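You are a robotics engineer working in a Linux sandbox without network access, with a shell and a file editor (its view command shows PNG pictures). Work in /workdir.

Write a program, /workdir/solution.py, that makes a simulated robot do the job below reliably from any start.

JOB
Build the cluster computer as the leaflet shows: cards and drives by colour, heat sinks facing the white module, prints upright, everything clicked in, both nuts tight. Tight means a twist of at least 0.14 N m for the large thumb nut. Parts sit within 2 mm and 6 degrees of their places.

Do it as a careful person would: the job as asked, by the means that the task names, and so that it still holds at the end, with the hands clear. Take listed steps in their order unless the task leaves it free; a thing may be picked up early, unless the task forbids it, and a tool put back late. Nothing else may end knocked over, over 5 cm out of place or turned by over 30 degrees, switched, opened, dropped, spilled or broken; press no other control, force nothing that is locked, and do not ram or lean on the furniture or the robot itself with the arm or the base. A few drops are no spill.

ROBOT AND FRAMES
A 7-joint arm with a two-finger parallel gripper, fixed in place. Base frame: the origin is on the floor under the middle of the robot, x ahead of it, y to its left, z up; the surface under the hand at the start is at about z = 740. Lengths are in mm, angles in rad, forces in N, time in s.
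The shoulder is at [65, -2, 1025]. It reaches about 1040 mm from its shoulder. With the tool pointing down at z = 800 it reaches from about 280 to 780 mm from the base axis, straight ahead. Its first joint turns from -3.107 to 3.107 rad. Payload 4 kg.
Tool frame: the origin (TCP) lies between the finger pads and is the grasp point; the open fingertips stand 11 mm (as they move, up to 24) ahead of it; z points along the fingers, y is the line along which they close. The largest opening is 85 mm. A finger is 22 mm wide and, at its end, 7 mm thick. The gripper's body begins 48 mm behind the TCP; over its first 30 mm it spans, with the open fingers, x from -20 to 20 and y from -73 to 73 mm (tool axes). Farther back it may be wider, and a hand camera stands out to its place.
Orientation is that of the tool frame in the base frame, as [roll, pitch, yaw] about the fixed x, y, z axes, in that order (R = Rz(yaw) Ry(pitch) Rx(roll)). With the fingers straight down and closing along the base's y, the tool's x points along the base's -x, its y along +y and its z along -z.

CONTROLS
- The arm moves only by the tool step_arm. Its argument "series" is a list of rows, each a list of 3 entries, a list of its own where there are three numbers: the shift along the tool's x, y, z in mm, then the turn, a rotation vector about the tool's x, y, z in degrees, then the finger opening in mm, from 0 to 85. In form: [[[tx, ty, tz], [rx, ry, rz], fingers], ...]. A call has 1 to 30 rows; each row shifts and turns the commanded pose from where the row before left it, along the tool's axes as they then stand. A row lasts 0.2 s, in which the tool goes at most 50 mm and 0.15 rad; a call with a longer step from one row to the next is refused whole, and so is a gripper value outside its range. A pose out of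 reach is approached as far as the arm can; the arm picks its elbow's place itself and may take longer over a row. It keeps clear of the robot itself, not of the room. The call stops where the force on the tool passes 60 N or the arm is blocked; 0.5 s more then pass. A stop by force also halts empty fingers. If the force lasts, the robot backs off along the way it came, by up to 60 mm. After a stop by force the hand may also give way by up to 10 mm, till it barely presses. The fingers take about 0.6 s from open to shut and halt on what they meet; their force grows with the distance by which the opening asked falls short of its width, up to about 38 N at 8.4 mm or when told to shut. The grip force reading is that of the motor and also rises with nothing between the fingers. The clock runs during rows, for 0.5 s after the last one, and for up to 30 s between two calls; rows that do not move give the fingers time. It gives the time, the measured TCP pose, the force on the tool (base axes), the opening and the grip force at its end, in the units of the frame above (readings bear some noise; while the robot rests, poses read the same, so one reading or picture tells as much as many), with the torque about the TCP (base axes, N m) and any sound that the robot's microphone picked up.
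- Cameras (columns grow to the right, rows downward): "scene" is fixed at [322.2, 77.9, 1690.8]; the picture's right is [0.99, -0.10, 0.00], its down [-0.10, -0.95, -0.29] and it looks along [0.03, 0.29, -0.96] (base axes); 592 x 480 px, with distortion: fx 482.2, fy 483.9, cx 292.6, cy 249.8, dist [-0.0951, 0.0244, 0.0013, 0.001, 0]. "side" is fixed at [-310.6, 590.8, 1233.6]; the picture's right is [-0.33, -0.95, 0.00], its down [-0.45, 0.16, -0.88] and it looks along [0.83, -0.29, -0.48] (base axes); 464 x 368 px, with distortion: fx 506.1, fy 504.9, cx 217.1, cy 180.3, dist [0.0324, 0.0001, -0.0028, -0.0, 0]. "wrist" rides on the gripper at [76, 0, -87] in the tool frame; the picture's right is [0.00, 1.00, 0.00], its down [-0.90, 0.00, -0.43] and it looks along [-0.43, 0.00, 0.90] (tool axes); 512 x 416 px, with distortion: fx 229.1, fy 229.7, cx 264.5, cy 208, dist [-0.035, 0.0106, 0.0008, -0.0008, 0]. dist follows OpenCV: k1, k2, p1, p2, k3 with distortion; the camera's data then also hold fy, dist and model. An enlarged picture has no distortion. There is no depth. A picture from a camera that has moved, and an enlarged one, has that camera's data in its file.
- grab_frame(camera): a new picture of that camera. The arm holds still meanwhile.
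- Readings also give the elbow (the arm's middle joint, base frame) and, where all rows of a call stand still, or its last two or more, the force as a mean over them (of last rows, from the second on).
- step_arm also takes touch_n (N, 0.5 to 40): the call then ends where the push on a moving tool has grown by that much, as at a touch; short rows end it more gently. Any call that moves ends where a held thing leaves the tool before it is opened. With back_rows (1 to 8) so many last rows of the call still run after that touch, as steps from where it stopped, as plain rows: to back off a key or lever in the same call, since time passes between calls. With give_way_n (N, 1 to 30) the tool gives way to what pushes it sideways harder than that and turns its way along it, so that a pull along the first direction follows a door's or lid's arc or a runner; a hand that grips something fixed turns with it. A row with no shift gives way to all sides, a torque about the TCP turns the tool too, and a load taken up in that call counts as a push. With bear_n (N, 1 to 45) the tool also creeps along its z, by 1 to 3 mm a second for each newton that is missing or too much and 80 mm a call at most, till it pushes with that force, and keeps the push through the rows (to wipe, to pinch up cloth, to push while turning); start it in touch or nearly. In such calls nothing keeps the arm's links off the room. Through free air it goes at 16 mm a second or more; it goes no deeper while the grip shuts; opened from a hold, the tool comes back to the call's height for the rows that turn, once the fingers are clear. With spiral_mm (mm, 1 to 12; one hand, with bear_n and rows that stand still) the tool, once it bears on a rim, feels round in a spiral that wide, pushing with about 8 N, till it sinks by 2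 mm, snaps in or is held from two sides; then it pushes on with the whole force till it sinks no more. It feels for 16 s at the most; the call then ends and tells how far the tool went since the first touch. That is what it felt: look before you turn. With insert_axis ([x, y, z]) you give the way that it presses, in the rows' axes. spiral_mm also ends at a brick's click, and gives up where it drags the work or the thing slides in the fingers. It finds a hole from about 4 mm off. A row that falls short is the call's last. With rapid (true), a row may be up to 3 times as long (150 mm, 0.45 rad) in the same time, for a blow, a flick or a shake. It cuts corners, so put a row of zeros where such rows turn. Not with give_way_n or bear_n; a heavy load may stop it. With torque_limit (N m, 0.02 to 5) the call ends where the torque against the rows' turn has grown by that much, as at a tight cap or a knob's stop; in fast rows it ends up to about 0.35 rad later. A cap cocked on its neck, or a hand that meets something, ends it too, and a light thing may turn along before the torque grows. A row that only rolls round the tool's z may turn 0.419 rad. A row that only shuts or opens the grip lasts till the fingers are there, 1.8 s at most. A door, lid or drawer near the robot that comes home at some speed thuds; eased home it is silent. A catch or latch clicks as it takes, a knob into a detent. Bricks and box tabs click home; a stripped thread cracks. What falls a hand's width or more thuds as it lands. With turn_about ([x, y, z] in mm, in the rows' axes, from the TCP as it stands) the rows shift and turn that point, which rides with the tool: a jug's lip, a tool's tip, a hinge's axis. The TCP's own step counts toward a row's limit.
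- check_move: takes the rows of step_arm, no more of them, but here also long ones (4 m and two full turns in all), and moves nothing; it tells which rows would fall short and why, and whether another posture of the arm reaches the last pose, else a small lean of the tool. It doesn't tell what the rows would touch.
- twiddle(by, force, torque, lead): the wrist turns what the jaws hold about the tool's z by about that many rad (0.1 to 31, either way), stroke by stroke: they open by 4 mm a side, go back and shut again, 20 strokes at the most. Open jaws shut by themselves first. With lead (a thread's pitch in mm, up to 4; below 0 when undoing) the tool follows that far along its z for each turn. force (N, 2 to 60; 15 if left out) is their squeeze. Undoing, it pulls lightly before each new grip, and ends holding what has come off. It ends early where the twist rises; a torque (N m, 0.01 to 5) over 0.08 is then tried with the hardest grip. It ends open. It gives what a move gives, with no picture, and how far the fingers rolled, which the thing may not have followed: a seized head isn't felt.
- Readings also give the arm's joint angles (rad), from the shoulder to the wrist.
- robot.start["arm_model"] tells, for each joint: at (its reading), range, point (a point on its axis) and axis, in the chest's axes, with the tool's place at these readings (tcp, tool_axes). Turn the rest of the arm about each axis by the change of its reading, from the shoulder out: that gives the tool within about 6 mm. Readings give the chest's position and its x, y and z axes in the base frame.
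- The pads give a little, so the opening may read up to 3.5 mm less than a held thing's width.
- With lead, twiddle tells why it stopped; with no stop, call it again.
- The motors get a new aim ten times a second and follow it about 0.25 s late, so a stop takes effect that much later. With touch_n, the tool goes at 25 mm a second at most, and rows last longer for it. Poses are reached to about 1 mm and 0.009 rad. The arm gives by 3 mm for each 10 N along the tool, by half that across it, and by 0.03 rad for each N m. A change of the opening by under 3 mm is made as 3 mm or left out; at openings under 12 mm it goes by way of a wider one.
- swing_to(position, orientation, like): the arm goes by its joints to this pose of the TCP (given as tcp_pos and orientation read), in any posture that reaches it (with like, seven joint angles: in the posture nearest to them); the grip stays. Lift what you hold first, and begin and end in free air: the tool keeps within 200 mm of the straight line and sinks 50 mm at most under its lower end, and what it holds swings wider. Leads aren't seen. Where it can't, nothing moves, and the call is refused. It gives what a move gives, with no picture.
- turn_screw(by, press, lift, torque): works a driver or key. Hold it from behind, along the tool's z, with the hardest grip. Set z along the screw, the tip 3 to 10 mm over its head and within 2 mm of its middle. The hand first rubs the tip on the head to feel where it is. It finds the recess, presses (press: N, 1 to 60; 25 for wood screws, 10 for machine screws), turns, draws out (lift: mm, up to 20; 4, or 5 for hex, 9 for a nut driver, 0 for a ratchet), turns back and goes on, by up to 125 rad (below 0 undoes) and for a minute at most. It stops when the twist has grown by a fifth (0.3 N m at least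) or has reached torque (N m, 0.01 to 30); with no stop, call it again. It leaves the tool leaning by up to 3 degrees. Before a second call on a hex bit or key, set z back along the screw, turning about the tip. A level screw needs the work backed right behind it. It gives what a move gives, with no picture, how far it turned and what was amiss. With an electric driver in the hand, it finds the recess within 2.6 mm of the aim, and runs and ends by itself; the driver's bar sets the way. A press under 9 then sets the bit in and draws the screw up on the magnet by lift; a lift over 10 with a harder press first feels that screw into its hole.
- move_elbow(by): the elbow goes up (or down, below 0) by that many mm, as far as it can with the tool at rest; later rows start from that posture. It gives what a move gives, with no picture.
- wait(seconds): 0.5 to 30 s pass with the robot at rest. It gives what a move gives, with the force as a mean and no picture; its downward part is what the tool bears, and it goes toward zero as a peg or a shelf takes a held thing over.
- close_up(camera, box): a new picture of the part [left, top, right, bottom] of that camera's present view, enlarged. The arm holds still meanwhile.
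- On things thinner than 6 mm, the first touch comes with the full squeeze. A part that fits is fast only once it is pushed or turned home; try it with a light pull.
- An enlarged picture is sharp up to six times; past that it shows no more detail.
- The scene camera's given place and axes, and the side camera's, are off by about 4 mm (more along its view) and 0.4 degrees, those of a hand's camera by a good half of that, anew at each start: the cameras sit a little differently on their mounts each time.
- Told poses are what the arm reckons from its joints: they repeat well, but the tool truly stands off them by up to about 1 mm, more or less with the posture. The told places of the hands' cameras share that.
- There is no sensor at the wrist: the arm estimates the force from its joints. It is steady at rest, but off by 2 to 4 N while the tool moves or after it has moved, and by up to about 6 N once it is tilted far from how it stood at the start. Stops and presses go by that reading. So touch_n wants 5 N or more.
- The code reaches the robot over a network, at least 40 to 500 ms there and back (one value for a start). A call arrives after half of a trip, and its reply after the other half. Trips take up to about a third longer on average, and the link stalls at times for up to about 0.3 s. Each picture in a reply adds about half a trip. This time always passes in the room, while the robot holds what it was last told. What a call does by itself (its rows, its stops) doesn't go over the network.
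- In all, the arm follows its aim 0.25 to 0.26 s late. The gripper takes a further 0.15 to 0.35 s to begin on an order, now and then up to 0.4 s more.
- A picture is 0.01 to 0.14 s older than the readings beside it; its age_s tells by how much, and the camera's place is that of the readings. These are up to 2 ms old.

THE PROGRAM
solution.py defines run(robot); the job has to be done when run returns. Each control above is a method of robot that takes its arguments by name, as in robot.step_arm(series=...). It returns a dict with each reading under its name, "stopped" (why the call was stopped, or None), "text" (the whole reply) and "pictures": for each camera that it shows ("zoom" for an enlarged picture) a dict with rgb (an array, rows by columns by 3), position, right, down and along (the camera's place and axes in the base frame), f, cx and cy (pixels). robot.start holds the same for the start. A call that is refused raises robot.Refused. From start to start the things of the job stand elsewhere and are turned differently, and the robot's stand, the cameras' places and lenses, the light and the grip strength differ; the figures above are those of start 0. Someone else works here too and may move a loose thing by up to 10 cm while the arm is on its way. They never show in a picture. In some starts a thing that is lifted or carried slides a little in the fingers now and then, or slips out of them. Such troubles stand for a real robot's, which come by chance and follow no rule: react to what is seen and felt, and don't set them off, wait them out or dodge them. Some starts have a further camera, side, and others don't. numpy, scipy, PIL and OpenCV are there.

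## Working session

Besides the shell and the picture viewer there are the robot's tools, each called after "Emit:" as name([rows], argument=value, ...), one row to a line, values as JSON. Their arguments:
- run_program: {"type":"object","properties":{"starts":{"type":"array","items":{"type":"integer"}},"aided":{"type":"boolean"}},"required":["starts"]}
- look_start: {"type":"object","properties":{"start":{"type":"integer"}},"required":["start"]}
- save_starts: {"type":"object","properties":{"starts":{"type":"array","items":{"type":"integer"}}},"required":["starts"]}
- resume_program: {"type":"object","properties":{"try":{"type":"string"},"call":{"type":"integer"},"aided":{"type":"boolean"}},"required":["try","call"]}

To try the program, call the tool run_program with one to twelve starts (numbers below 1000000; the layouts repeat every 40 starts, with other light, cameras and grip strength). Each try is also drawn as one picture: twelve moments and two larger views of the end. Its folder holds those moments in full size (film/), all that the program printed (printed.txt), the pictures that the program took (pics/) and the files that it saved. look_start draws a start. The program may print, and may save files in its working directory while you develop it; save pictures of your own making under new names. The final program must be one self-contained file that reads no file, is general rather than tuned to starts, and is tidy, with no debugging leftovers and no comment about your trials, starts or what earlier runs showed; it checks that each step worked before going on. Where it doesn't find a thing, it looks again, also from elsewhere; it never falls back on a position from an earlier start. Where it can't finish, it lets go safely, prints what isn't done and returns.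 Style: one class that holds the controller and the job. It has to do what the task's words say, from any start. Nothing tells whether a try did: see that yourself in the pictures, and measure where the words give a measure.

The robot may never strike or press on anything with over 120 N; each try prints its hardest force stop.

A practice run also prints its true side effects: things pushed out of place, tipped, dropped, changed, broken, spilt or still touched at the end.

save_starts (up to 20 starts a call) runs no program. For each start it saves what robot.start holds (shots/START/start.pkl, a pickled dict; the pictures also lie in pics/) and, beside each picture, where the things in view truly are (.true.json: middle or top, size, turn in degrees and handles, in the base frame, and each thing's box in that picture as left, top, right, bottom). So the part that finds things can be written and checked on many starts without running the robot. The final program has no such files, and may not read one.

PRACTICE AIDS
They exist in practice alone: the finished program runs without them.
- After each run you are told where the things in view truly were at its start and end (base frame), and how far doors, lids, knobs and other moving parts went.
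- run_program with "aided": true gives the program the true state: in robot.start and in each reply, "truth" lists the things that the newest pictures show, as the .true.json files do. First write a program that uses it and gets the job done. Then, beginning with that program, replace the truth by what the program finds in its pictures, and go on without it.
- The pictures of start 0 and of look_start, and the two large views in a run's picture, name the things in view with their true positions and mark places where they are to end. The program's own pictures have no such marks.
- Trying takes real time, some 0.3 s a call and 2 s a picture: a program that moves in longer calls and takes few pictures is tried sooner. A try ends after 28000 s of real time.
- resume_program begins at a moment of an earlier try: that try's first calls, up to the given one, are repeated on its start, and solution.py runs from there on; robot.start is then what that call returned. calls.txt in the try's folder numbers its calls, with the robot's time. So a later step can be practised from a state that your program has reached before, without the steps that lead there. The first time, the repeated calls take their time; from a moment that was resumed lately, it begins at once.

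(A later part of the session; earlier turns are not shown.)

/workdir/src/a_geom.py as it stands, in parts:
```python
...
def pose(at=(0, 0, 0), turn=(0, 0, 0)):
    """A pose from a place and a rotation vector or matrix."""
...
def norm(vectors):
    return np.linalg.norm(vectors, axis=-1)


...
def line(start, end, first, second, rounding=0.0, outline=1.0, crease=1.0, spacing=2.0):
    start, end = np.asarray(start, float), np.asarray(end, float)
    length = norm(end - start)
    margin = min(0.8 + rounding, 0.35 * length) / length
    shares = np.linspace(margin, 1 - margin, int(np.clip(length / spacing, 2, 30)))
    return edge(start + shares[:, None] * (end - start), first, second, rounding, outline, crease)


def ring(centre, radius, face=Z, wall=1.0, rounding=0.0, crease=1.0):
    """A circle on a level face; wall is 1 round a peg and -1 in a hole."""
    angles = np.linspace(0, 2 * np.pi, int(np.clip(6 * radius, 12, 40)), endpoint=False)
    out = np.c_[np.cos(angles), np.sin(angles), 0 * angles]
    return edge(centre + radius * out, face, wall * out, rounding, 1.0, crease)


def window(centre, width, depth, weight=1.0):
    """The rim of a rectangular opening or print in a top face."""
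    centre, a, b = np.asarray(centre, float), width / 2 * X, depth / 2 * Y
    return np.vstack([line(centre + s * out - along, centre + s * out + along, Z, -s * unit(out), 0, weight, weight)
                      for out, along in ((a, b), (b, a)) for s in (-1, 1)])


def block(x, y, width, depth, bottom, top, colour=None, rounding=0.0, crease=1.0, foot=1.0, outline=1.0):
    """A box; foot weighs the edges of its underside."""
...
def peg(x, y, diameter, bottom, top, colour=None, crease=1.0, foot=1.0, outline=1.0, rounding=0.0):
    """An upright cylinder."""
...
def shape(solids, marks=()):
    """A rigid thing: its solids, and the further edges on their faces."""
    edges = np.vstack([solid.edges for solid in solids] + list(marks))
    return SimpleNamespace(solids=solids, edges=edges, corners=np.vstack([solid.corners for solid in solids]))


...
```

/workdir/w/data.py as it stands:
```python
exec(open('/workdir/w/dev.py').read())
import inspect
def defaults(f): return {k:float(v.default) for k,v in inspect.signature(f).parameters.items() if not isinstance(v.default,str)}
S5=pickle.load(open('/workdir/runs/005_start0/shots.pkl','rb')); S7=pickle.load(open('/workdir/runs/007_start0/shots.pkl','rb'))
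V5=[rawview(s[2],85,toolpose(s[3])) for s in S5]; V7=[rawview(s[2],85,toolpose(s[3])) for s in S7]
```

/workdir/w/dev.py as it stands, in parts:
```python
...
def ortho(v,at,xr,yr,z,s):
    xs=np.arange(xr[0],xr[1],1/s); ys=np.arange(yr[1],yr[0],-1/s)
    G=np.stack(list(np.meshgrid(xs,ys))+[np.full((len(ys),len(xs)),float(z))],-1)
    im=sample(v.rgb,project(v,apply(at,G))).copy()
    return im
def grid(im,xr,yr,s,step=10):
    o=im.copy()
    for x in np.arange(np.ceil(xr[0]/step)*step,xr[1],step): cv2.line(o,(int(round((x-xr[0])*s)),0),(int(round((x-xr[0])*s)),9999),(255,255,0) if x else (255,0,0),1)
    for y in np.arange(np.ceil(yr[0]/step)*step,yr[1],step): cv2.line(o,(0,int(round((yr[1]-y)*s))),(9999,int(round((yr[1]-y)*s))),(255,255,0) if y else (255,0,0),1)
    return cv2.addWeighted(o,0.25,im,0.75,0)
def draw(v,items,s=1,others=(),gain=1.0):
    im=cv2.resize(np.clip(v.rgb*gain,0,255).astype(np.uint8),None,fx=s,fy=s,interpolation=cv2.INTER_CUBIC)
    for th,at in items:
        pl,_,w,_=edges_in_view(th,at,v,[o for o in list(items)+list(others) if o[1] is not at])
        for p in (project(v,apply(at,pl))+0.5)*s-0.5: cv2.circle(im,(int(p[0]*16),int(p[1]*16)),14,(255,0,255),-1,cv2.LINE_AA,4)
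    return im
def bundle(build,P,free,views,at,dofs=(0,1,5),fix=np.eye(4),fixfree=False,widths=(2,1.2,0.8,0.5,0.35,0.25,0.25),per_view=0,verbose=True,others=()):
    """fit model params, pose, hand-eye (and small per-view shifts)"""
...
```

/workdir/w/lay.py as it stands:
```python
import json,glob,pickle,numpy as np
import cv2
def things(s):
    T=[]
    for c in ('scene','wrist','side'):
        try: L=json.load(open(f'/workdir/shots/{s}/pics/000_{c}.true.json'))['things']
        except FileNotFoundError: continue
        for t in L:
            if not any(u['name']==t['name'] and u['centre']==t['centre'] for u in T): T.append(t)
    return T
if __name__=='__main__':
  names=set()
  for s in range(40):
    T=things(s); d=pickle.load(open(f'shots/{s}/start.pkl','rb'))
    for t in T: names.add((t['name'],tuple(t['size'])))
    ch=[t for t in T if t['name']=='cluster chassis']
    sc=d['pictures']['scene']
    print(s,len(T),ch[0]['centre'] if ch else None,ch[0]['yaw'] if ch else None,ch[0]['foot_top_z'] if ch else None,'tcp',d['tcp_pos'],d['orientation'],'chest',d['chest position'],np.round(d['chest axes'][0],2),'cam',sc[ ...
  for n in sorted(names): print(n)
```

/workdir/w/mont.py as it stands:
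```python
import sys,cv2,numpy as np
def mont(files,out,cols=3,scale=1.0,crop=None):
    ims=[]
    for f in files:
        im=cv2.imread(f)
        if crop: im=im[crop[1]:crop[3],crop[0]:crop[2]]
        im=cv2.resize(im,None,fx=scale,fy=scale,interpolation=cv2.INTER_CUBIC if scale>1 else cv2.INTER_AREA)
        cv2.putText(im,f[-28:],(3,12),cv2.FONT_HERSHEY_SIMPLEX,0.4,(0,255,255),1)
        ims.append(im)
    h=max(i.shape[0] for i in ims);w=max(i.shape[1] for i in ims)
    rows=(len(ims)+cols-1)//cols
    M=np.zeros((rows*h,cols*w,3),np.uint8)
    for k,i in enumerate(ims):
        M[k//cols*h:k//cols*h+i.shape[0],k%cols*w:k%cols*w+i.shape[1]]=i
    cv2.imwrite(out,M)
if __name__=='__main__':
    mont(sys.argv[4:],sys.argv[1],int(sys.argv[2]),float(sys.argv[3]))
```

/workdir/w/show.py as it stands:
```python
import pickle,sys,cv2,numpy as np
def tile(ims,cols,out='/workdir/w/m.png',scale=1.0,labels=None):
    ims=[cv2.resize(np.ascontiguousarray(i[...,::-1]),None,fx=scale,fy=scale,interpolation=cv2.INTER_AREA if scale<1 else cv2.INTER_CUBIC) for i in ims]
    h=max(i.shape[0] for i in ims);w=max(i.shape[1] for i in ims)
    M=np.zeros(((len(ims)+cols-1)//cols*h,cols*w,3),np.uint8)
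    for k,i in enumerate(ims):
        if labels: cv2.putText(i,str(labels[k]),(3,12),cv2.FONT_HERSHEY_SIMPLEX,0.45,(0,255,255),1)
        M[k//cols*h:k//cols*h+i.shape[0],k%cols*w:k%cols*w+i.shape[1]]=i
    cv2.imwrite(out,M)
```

```bash
cd /workdir; cat > w/m_parts.py <<'E'
def back(W=160,D=56,t=2,c1=39,c2=13,cw=8.4,cd=46,ch=13,iw=4,idd=42,mx=66,mw=19,md=31,mh=8,miw=16,mid=28,hd=3.6,mx2=66):
    S=[block(0,0,W,D,0,t,'board',crease=0.3,foot=0.5)];M=[]
    for x in(-c1,-c2,c2,c1): S.append(block(x,0,cw,cd,t,ch,crease=0.7)); M.append(window([x,0,ch],iw,idd))
    for x in(-mx2,mx): S.append(block(x,0,mw,md,t,mh,crease=0.7)); M.append(window([x,0,mh],miw,mid))
    for x,y in((-74,-23),(-74,23),(74,-23),(58,23)): M.append(ring(np.array([x,y,t]),hd/2,Z,-1))
    return shape(S,M)
def module(W=22,D=34,H=28,z0=6,r=0.8,pw=14,pd=26):
    return shape([block(0,0,W,D,z0,H,'x',rounding=r,crease=0.6),block(0,0,pw,pd,0,z0,'black',crease=0)])
def fan(W=50,D=20,H=50,r=1.8):
    return shape([block(0,0,W,D,0,H,'black',rounding=r,crease=0.1,foot=0.6)])
def guide(W=108,D=12,H=41,r=0.0,nw=5,nd=4.5,sw=2.2,c1=39,c2=13,sz=38):
    M=[]
    for x in(-c1,-c2,c2,c1):
        for s in(-1,1):
            M.append(line([x+s*nw/2,D/2,H],[x+s*nw/2,D/2-nd,H],Z,-s*X))
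            M.append(line([x+s*sw/2,D/2,0],[x+s*sw/2,D/2,sz],Y,-s*X,crease=1,outline=1))
        M.append(line([x-nw/2,D/2-nd,H],[x+nw/2,D/2-nd,H],Z,Y))
    return shape([block(0,0,W,D,0,H,'cream',rounding=r,crease=0.7,foot=0.5)],M)
def plate(W=202,D=58,H=4,hx=90,hd=6,ww=14,wd=47,c1=39,c2=13):
    return shape([block(0,0,W,D,0,H,'black',crease=0.2)],[window([x,0,H],ww,wd) for x in(-c1,-c2,c2,c1)]+[ring(np.array([s*hx,0,H]),hd/2,Z,-1) for s in(-1,1)])
def card(hw=12,hd=44,h0=62,H=76,r=1.5,sw=5,sd=12,t=1.8,D=64,p0=9,p1=55,kw=10,kd=30,k0=22,k1=52,nd=40):
    return shape([block(0,0,hw,hd,h0,H,'x',rounding=r,crease=0.3),block(0,0,t,D,p0,p1,'black',crease=0),block(0,0,t,nd,0,h0,'black',crease=0),block(kw/2,0,kw,kd,k0,k1,'fins',crease=0.5)],[window([0,0,H],sw,sd)])
def drive(W=8,D=17,z0=8,z1=31,H=35,r=2,cw=8,cd=17,r2=1.5):
    return shape([block(0,0,W,D,z0,z1,'x',rounding=r,crease=0.1),block(0,0,cw,cd,z1,H,'silver',rounding=r2,crease=0.3)])
def pillar(D=12,H=74,cd=8,bd=5.6,cz=72.8):
    return shape([peg(0,0,D,0,H,'silver',foot=0.4)],[ring(np.array([0,0,H]),cd/2,Z,-1),ring(np.array([0,0,cz]),bd/2,Z,-1)])
def nut(D=18,H=9,bd=5):
    return shape([peg(0,0,D,0,H,'gold')],[ring(np.array([0,0,H]),bd/2,Z,-1)])
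E
cat > w/t2.py <<'E'
exec(open('/workdir/w/data.py').read()); exec(open('/workdir/w/m_parts.py').read())
_,fix=pickle.load(open('w/fix0.pkl','rb'))
d=np.radians
def A(x,y,z,yaw): return pose([x+.3,y+.9,z],d(yaw)*Z)
J=[('back',back,A(208,372,752,160),[V5[i] for i in(5,16,26,36)]+[V7[i] for i in(22,23,33)],('W',)),
('orange',module,A(532,217,740,60),[V5[i] for i in(6,17,27,37)]+[V7[i] for i in(26,36,38,39)],('H','r','pw','pd')),
('white',module,A(518,138,740,94),[V5[i] for i in(7,18,28,38)]+[V7[i] for i in(29,31)],('H','r','pw','pd')),
('fan',fan,A(581,449,740,153),[V5[i] for i in(2,13,23,33,24)]+[V7[i] for i in(14,15,16)],('H',)),
('guide',guide,A(370,590,740,146),[V5[i] for i in(1,12)]+[V7[i] for i in(10,11,12,13,17)],('H','r')),
('plate',plate,A(361,217,752,-39),[V5[i] for i in(4,15,25,35)]+[V7[i] for i in(19,20,21)],('hx',)),
('card',card,A(288.5,467.3,744,-42),[V5[i] for i in(8,19,29,39)]+[V7[i] for i in(32,33,34,35)],('H','r')),
('drive',drive,A(545,306,745,-42),[V5[i] for i in(9,20,30,40)]+[V7[i] for i in(36,37,38,39)],('H','z0')),
('pillar',pillar,A(480,526,748,0),[V5[i] for i in(3,14,34)]+[V7[i] for i in(17,18)],('H',)),
('nut',nut,A(560,347,740,0),[V5[i] for i in(10,21,31,41)]+[V7[i] for i in(8,37,40)],())]
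ims=[]
for name,f,at,vs,fixed in J:
    if len(sys.argv)>1 and name not in sys.argv: continue
    print('==',name); P=defaults(f)
    if name=='nut':
        v=V5[10]; v.camera=v.told@fix; u=np.array([395,221])/0.95; ray=v.camera[:3,:3]@np.r_[(u-v.centre)/v.f,1]; p=v.camera[:3,3]+ray*(749-v.camera[2,3])/ray[2]; at=pose([p[0],p[1],740])
    dofs=(0,1,2,3,4,5) if name in('back','plate','card','drive') else (0,1,2) if name in('pillar','nut') else (0,1,2,5)
    P,at,_,pv=bundle(f,P,[],vs,at,dofs,fix,False,(1.5,1,.7),per_view=0.1,verbose=False)
    P,at,_,pv=bundle(f,P,[k for k in P if k not in fixed],vs,at,dofs,fix,False,(1.2,1,.7,.7,.5,.4,.3,.3,.2,.2),per_view=0.2)
    pickle.dump((P,at),open(f'w/fit_{name}.pkl','wb'))
    ims.append([draw(v,[(f(**P),at)],1.5,gain=1.4) for v in vs])
pickle.dump(ims,open('w/ims.pkl','wb'))
E
time python3 w/t2.py && python3 - <<'E'
exec(open('/workdir/w/dev.py').read())
I=pickle.load(open('w/ims.pkl','rb'))
tile([I[0][5],I[4][2],I[5][0],I[6][4],I[6][6],I[7][5]],3,scale=0.85)
E
```

```text
== back
at [207.93 372.72 753.18] [ -0.03   0.11 159.71] rms 0.225 trust 0.7
D=55.95 t=1.04 c1=39.08 c2=13.02 cw=9.07 cd=42.04 ch=11.97 iw=3.21 idd=42.60 mx=66.09 mw=17.26 md=31.27 mh=7.13 miw=17.51 mid=31.54 hd=3.06 mx2=66.20
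== orange
at [532.03 217.64 740.53] [ 0.    0.   59.81] rms 0.164 trust 0.71
W=21.77 D=33.75 z0=6.00
== white
at [518.05 139.03 740.29] [ 0.    0.   93.67] rms 0.124 trust 0.67
W=22.06 D=33.99 z0=6.00
== fan
at [581.02 450.42 740.9 ] [  0.     0.   153.56] rms 0.157 trust 0.58
W=50.28 D=19.36 r=5.49
== guide
at [369.69 591.51 740.57] [  0.     0.   145.53] rms 0.19 trust 0.69
W=107.70 D=11.81 nw=6.37 nd=4.48 sw=2.65 c1=39.03 c2=12.96 sz=38.00
== plate
at [360.7  217.57 753.85] [ -0.11   0.03 -39.08] rms 0.218 trust 0.78
W=201.14 D=57.51 H=2.89 hd=5.26 ww=15.03 wd=46.84 c1=39.02 c2=12.99
== card
at [288.7  468.11 742.23] [ -0.04  -0.07 -42.69] rms 0.321 trust 0.61
hw=12.85 hd=44.46 h0=62.00 sw=3.85 sd=9.76 t=0.42 D=64.08 p0=7.22 p1=56.21 kw=9.01 kd=34.04 k0=20.88 k1=53.01 nd=36.40
== drive
at [544.84 306.26 743.59] [ -0.44  -0.01 -42.66] rms 0.232 trust 0.49
W=7.92 D=15.78 z1=34.55 r=1.37 cw=4.22 cd=14.51 r2=-6.16
== pillar
at [479.87 527.43 748.94] [0. 0. 0.] rms 0.197 trust 0.63
D=11.94 cd=4.77 bd=5.60 cz=72.80
== nut
at [567.18 366.8  741.21] [0. 0. 0.] rms 0.164 trust 0.78
D=19.44 H=11.12 bd=5.37
real	0m11.886s
user	0m19.378s
sys	0m1.122s
```

View /workdir/w/m.png

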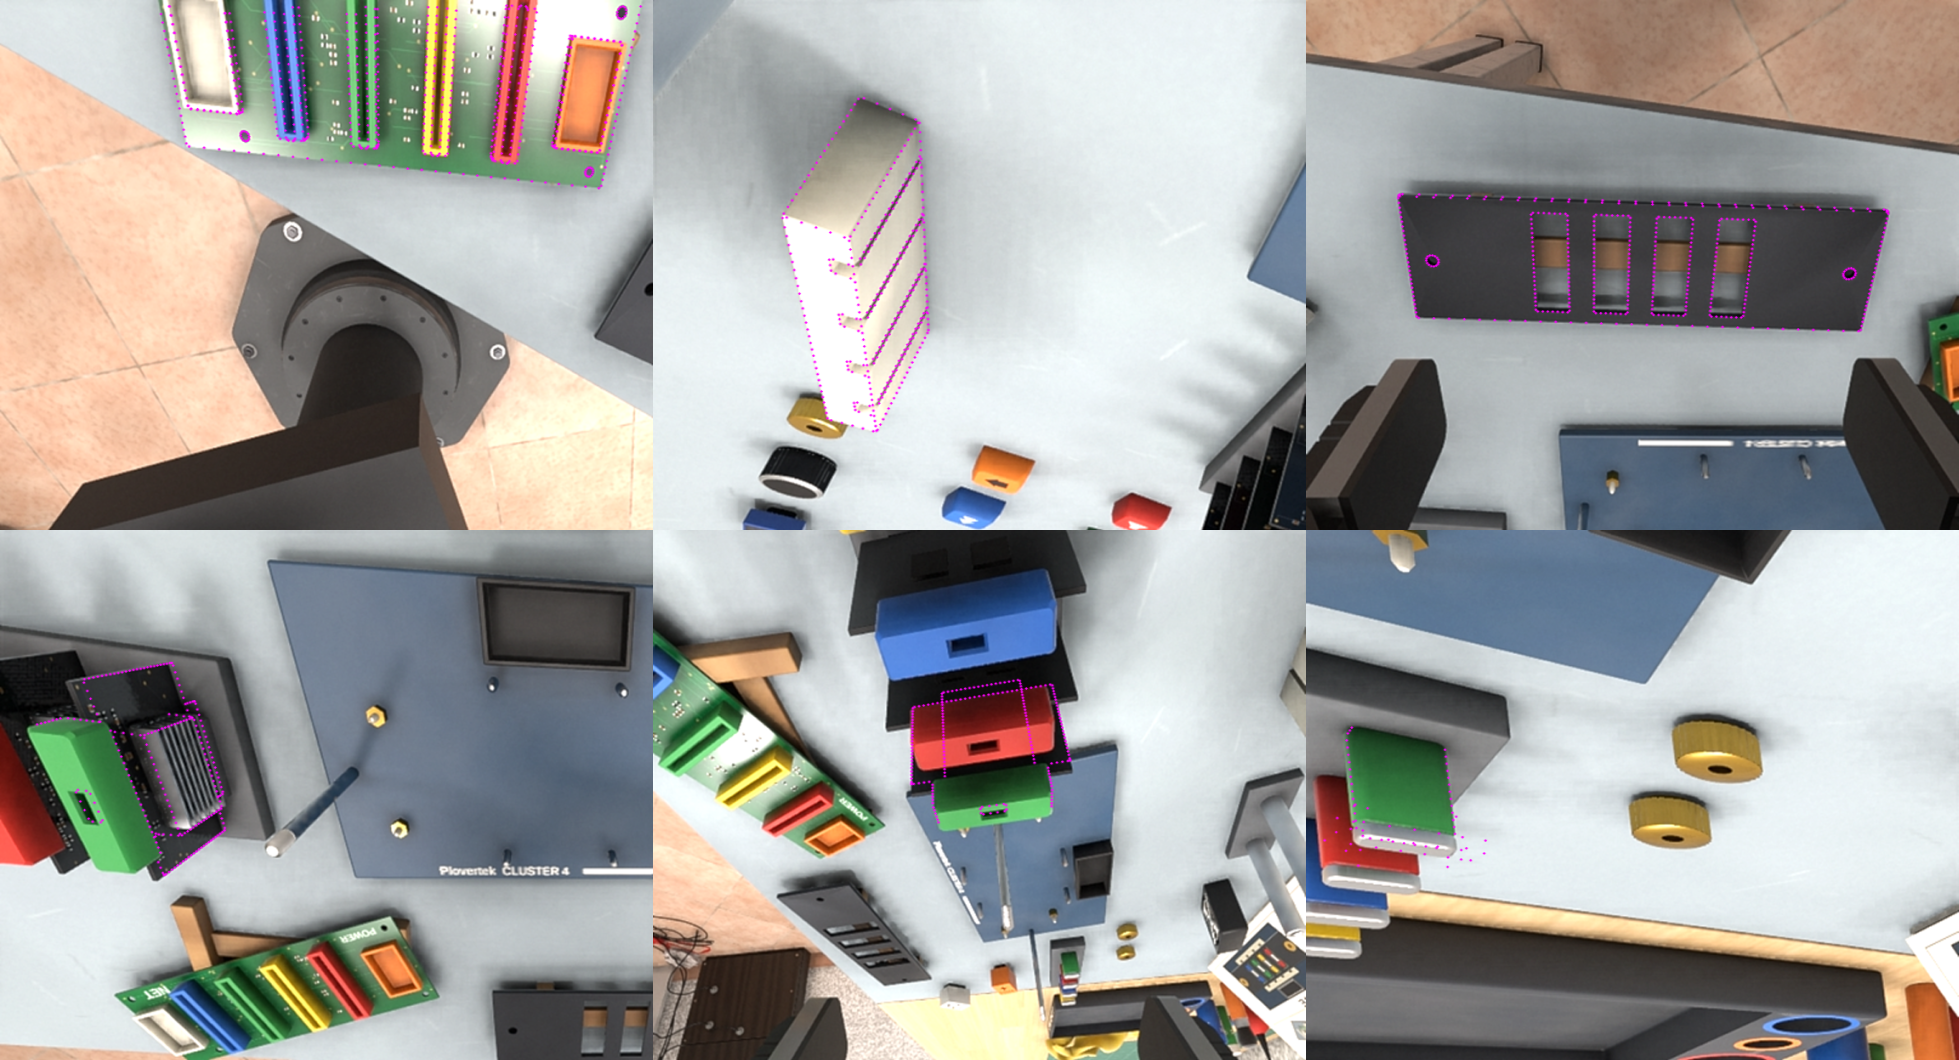

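```bash
cd /workdir; cat > w/t3.py <<'E'
exec(open('/workdir/w/data.py').read())
_,fix=pickle.load(open('w/fix0.pkl','rb'))
for v in V5+V7: v.camera=v.told@fix
L=lambda n: pickle.load(open(f'w/fit_{n}.pkl','rb'))[1]
def o(v,at,xr,yr,z,s,gain=1.0,step=5): return grid(np.clip(ortho(v,at,xr,yr,z,s)*gain,0,255).astype(np.uint8),xr,yr,s,step)
bp=L('back'); bp[2,3]=753.18+11.97-13
YZ=pose(turn=np.array([[0,0,1],[1,0,0],[0,1,0.]]))
cd=L('card'); cd[2,3]=744.5; dr=L('drive'); dr[2,3]=745.5
ims=[o(V5[16],bp,(25,85),(-30,30),13,8),o(V5[16],bp,(25,85),(-30,30),8.1,8),o(V7[32],cd@YZ,(-40,40),(0,80),1,6,2.2),o(V7[33],cd@YZ,(-40,40),(0,80),1,6,2.2),
 o(V7[35],cd,(-30,30),(-30,30),76,8),o(V7[37],dr@YZ,(-20,20),(0,40),-4,12),o(V5[20],dr,(-15,15),(-15,15),35,16),o(V5[3],L('pillar'),(-10,10),(-10,10),74,24,step=2)]
tile(ims,4)
E
python3 w/t3.py
```

```text
(no output)
```

View /workdir/w/m.png

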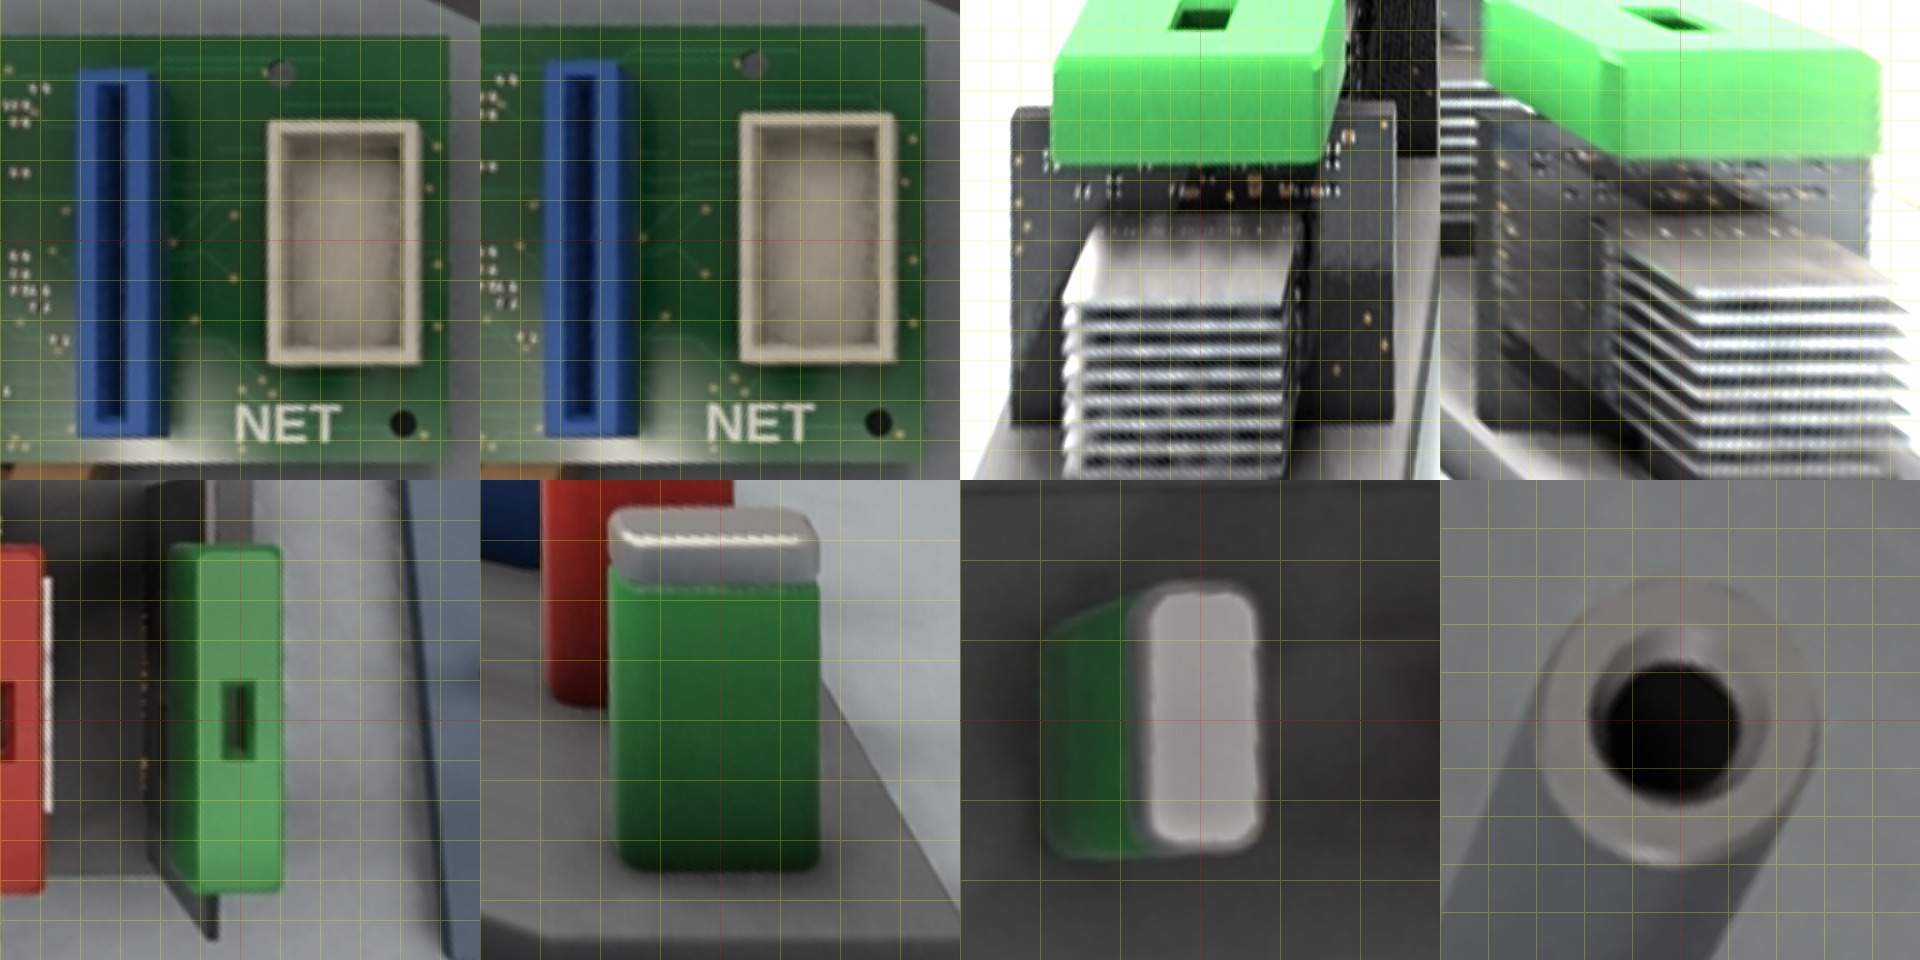

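```bash
cd /workdir
python3 - <<'E'
import sys; sys.path.insert(0,'w')
from lay import *
for s in range(40):
    T=things(s); o=[]
    for t in T:
        p=np.array(t['centre'][:2])-[60,0]; r=np.hypot(*p)
        if r>690 or r<330:
            rel=(t['yaw']-np.degrees(np.arctan2(p[1],p[0]))+90)%180-90
            o.append(f"{t['name'].split()[-1]}:{r:.0f}({rel:.0f})")
    ch=T[0]; print(s,round(np.hypot(ch['centre'][0]-60,ch['centre'][1])),' '.join(o))
d=pickle.load(open('shots/0/start.pkl','rb'))['arm_model']; P=np.array(d['point'])
print([np.linalg.norm(P[i]-P[j]).round(1) for i,j in((1,3),(3,5))],np.linalg.norm(P[5]-d['tcp']))
E
python3 w/mont.py w/m.png 3 1 shots/{2,14,36}/pics/000_scene.png shots/{2,14,36}/pics/000_side.png
```

```text
0 517 guide:720(67)
1 477 plate:329(-81)
2 521 guide:865(-13)
3 589 guide:717(62) guide:779(37) pillar:746(63) pillar:727(66) drive:699(80) drive:690(85) drive:705(77)
4 528 guide:717(4) fan:696(-11) pillar:702(48)
5 487 
6 486 guide:717(64) plate:313(-88)
7 518 guide:716(57)
8 477 
9 593 guide:746(48) guide:814(76) fan:723(-9) pillar:770(-88) pillar:774(-84) card:704(50)
10 467 
11 517 guide:711(49) pillar:699(39) plate:321(-83)
12 525 guide:697(52)
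13 597 guide:766(18) fan:752(53) pillar:711(74) pillar:701(78)
14 583 guide:913(-12) guide:723(-2) pillar:745(47) pillar:717(49) backplane:750(-35)
15 432 plate:307(80) module:318(-4)
16 468 
17 548 guide:691(64) guide:719(77) pillar:721(76) pillar:711(80)
18 535 guide:783(-55) pillar:727(86) pillar:726(90)
19 520 guide:735(-80)
20 579 guide:750(71) guide:791(60) fan:697(6) pillar:700(-80) pillar:709(-77) card:700(56)
21 515 guide:790(73)
22 411 plate:291(-60)
23 573 guide:706(59) guide:760(60) pillar:708(65) pillar:691(68)
24 545 guide:737(39)
25 556 guide:758(52)
26 491 plate:317(79) module:328(49)
27 505 
28 528 guide:742(19) module:330(-46)
29 428 plate:286(-54) backplane:269(88)
30 416 fan:281(-18) plate:272(-77)
31 546 guide:710(-29) guide:726(-74)
32 581 guide:695(-62) fan:745(24) pillar:706(-86) pillar:710(-83)
33 535 guide:740(77) guide:696(63) pillar:691(54)
34 501 
35 533 guide:708(49) drive:703(-59)
36 410 guide:704(-14) plate:267(-83)
37 514 guide:754(34)
38 495 plate:329(-79)
39 593 guide:785(47) guide:744(74) fan:709(82) pillar:728(62) pillar:709(65) card:691(49)
[np.float64(420.7), np.float64(314.5)] 309.50012924068386
```

View /workdir/w/m.png

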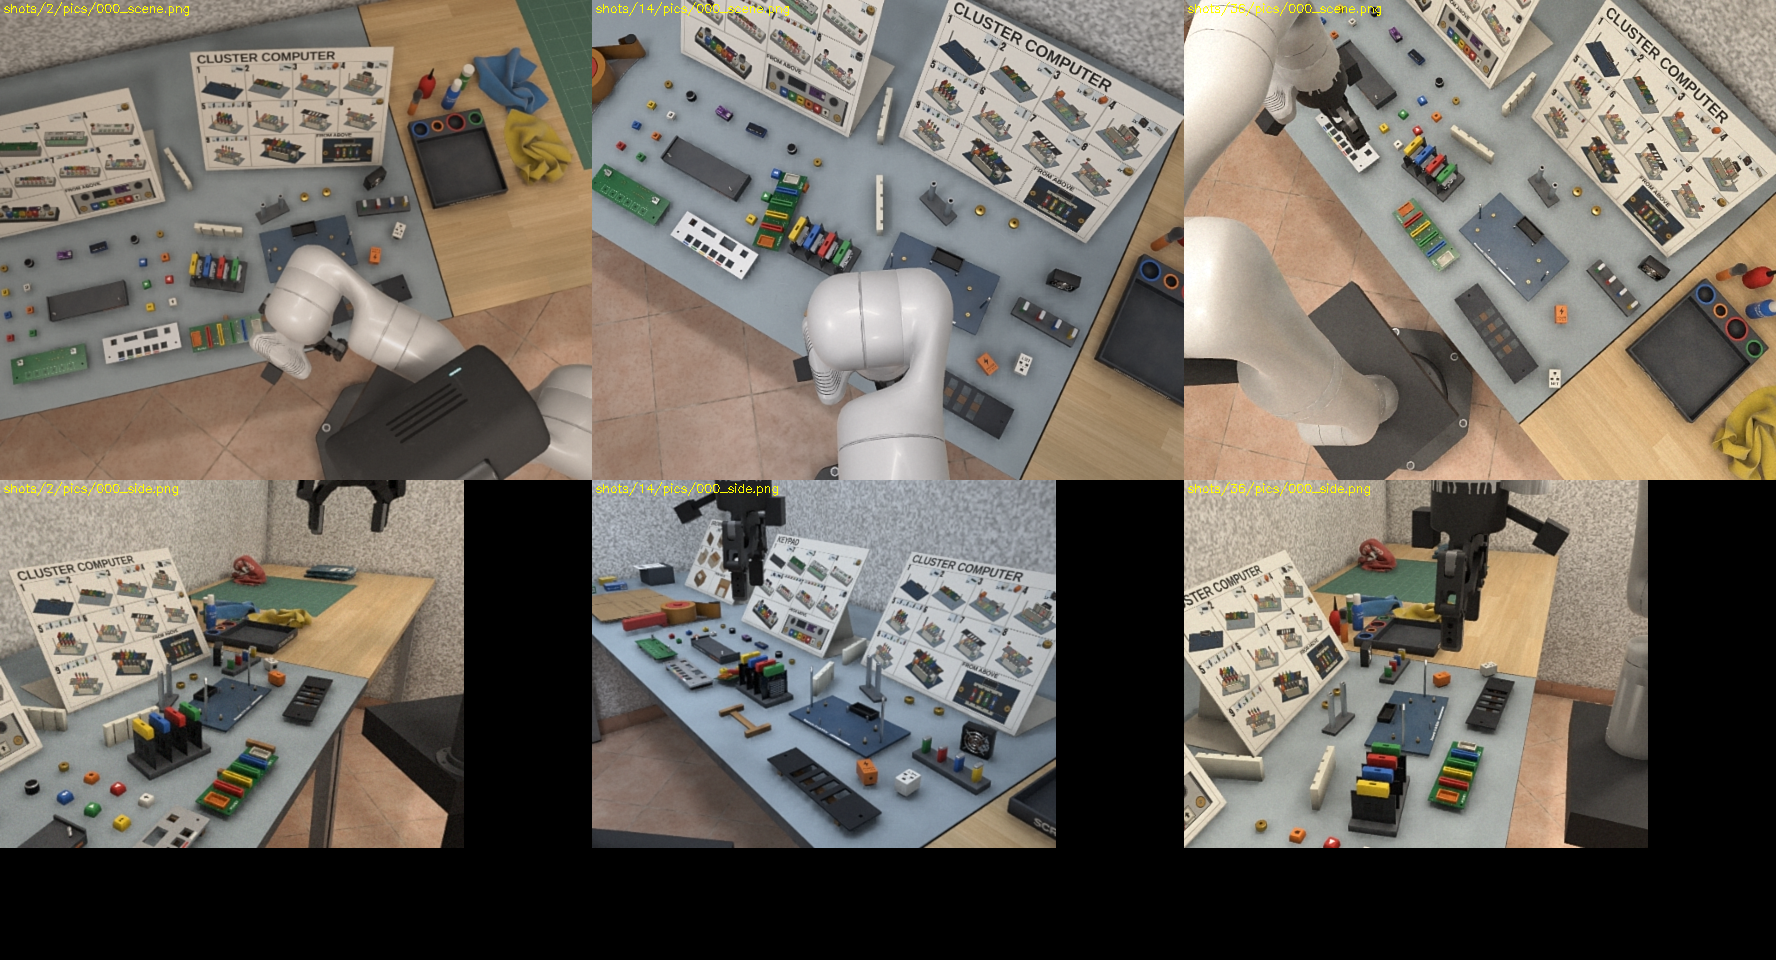

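```bash
cd /workdir; ls; ls w src runs; wc -l src/* w/*.py
```

```text
pics
runs
shots
solution.py
src
start0
w
runs:
003_start0
004_start0
005_start0
006_start0
007_start0

src:
a_geom.py

w:
base.py
base2.py
data.py
dev.py
fit_back.pkl
fit_card.pkl
fit_drive.pkl
fit_fan.pkl
fit_guide.pkl
fit_nut.pkl
fit_orange.pkl
fit_pillar.pkl
fit_plate.pkl
fit_white.pkl
fix0.pkl
ims.pkl
lay.py
lay2.py
m.png
m2.png
m3.png
m4.png
m_chassis.py
m_parts.py
mk.sh
mont.py
show.py
t1.py
t2.py
t3.py
  244 src/a_geom.py
   45 w/base.py
   55 w/base2.py
    5 w/data.py
   76 w/dev.py
   19 w/lay.py
   21 w/lay2.py
    7 w/m_chassis.py
   28 w/m_parts.py
   17 w/mont.py
    9 w/show.py
   14 w/t1.py
   26 w/t2.py
   11 w/t3.py
  577 total
```

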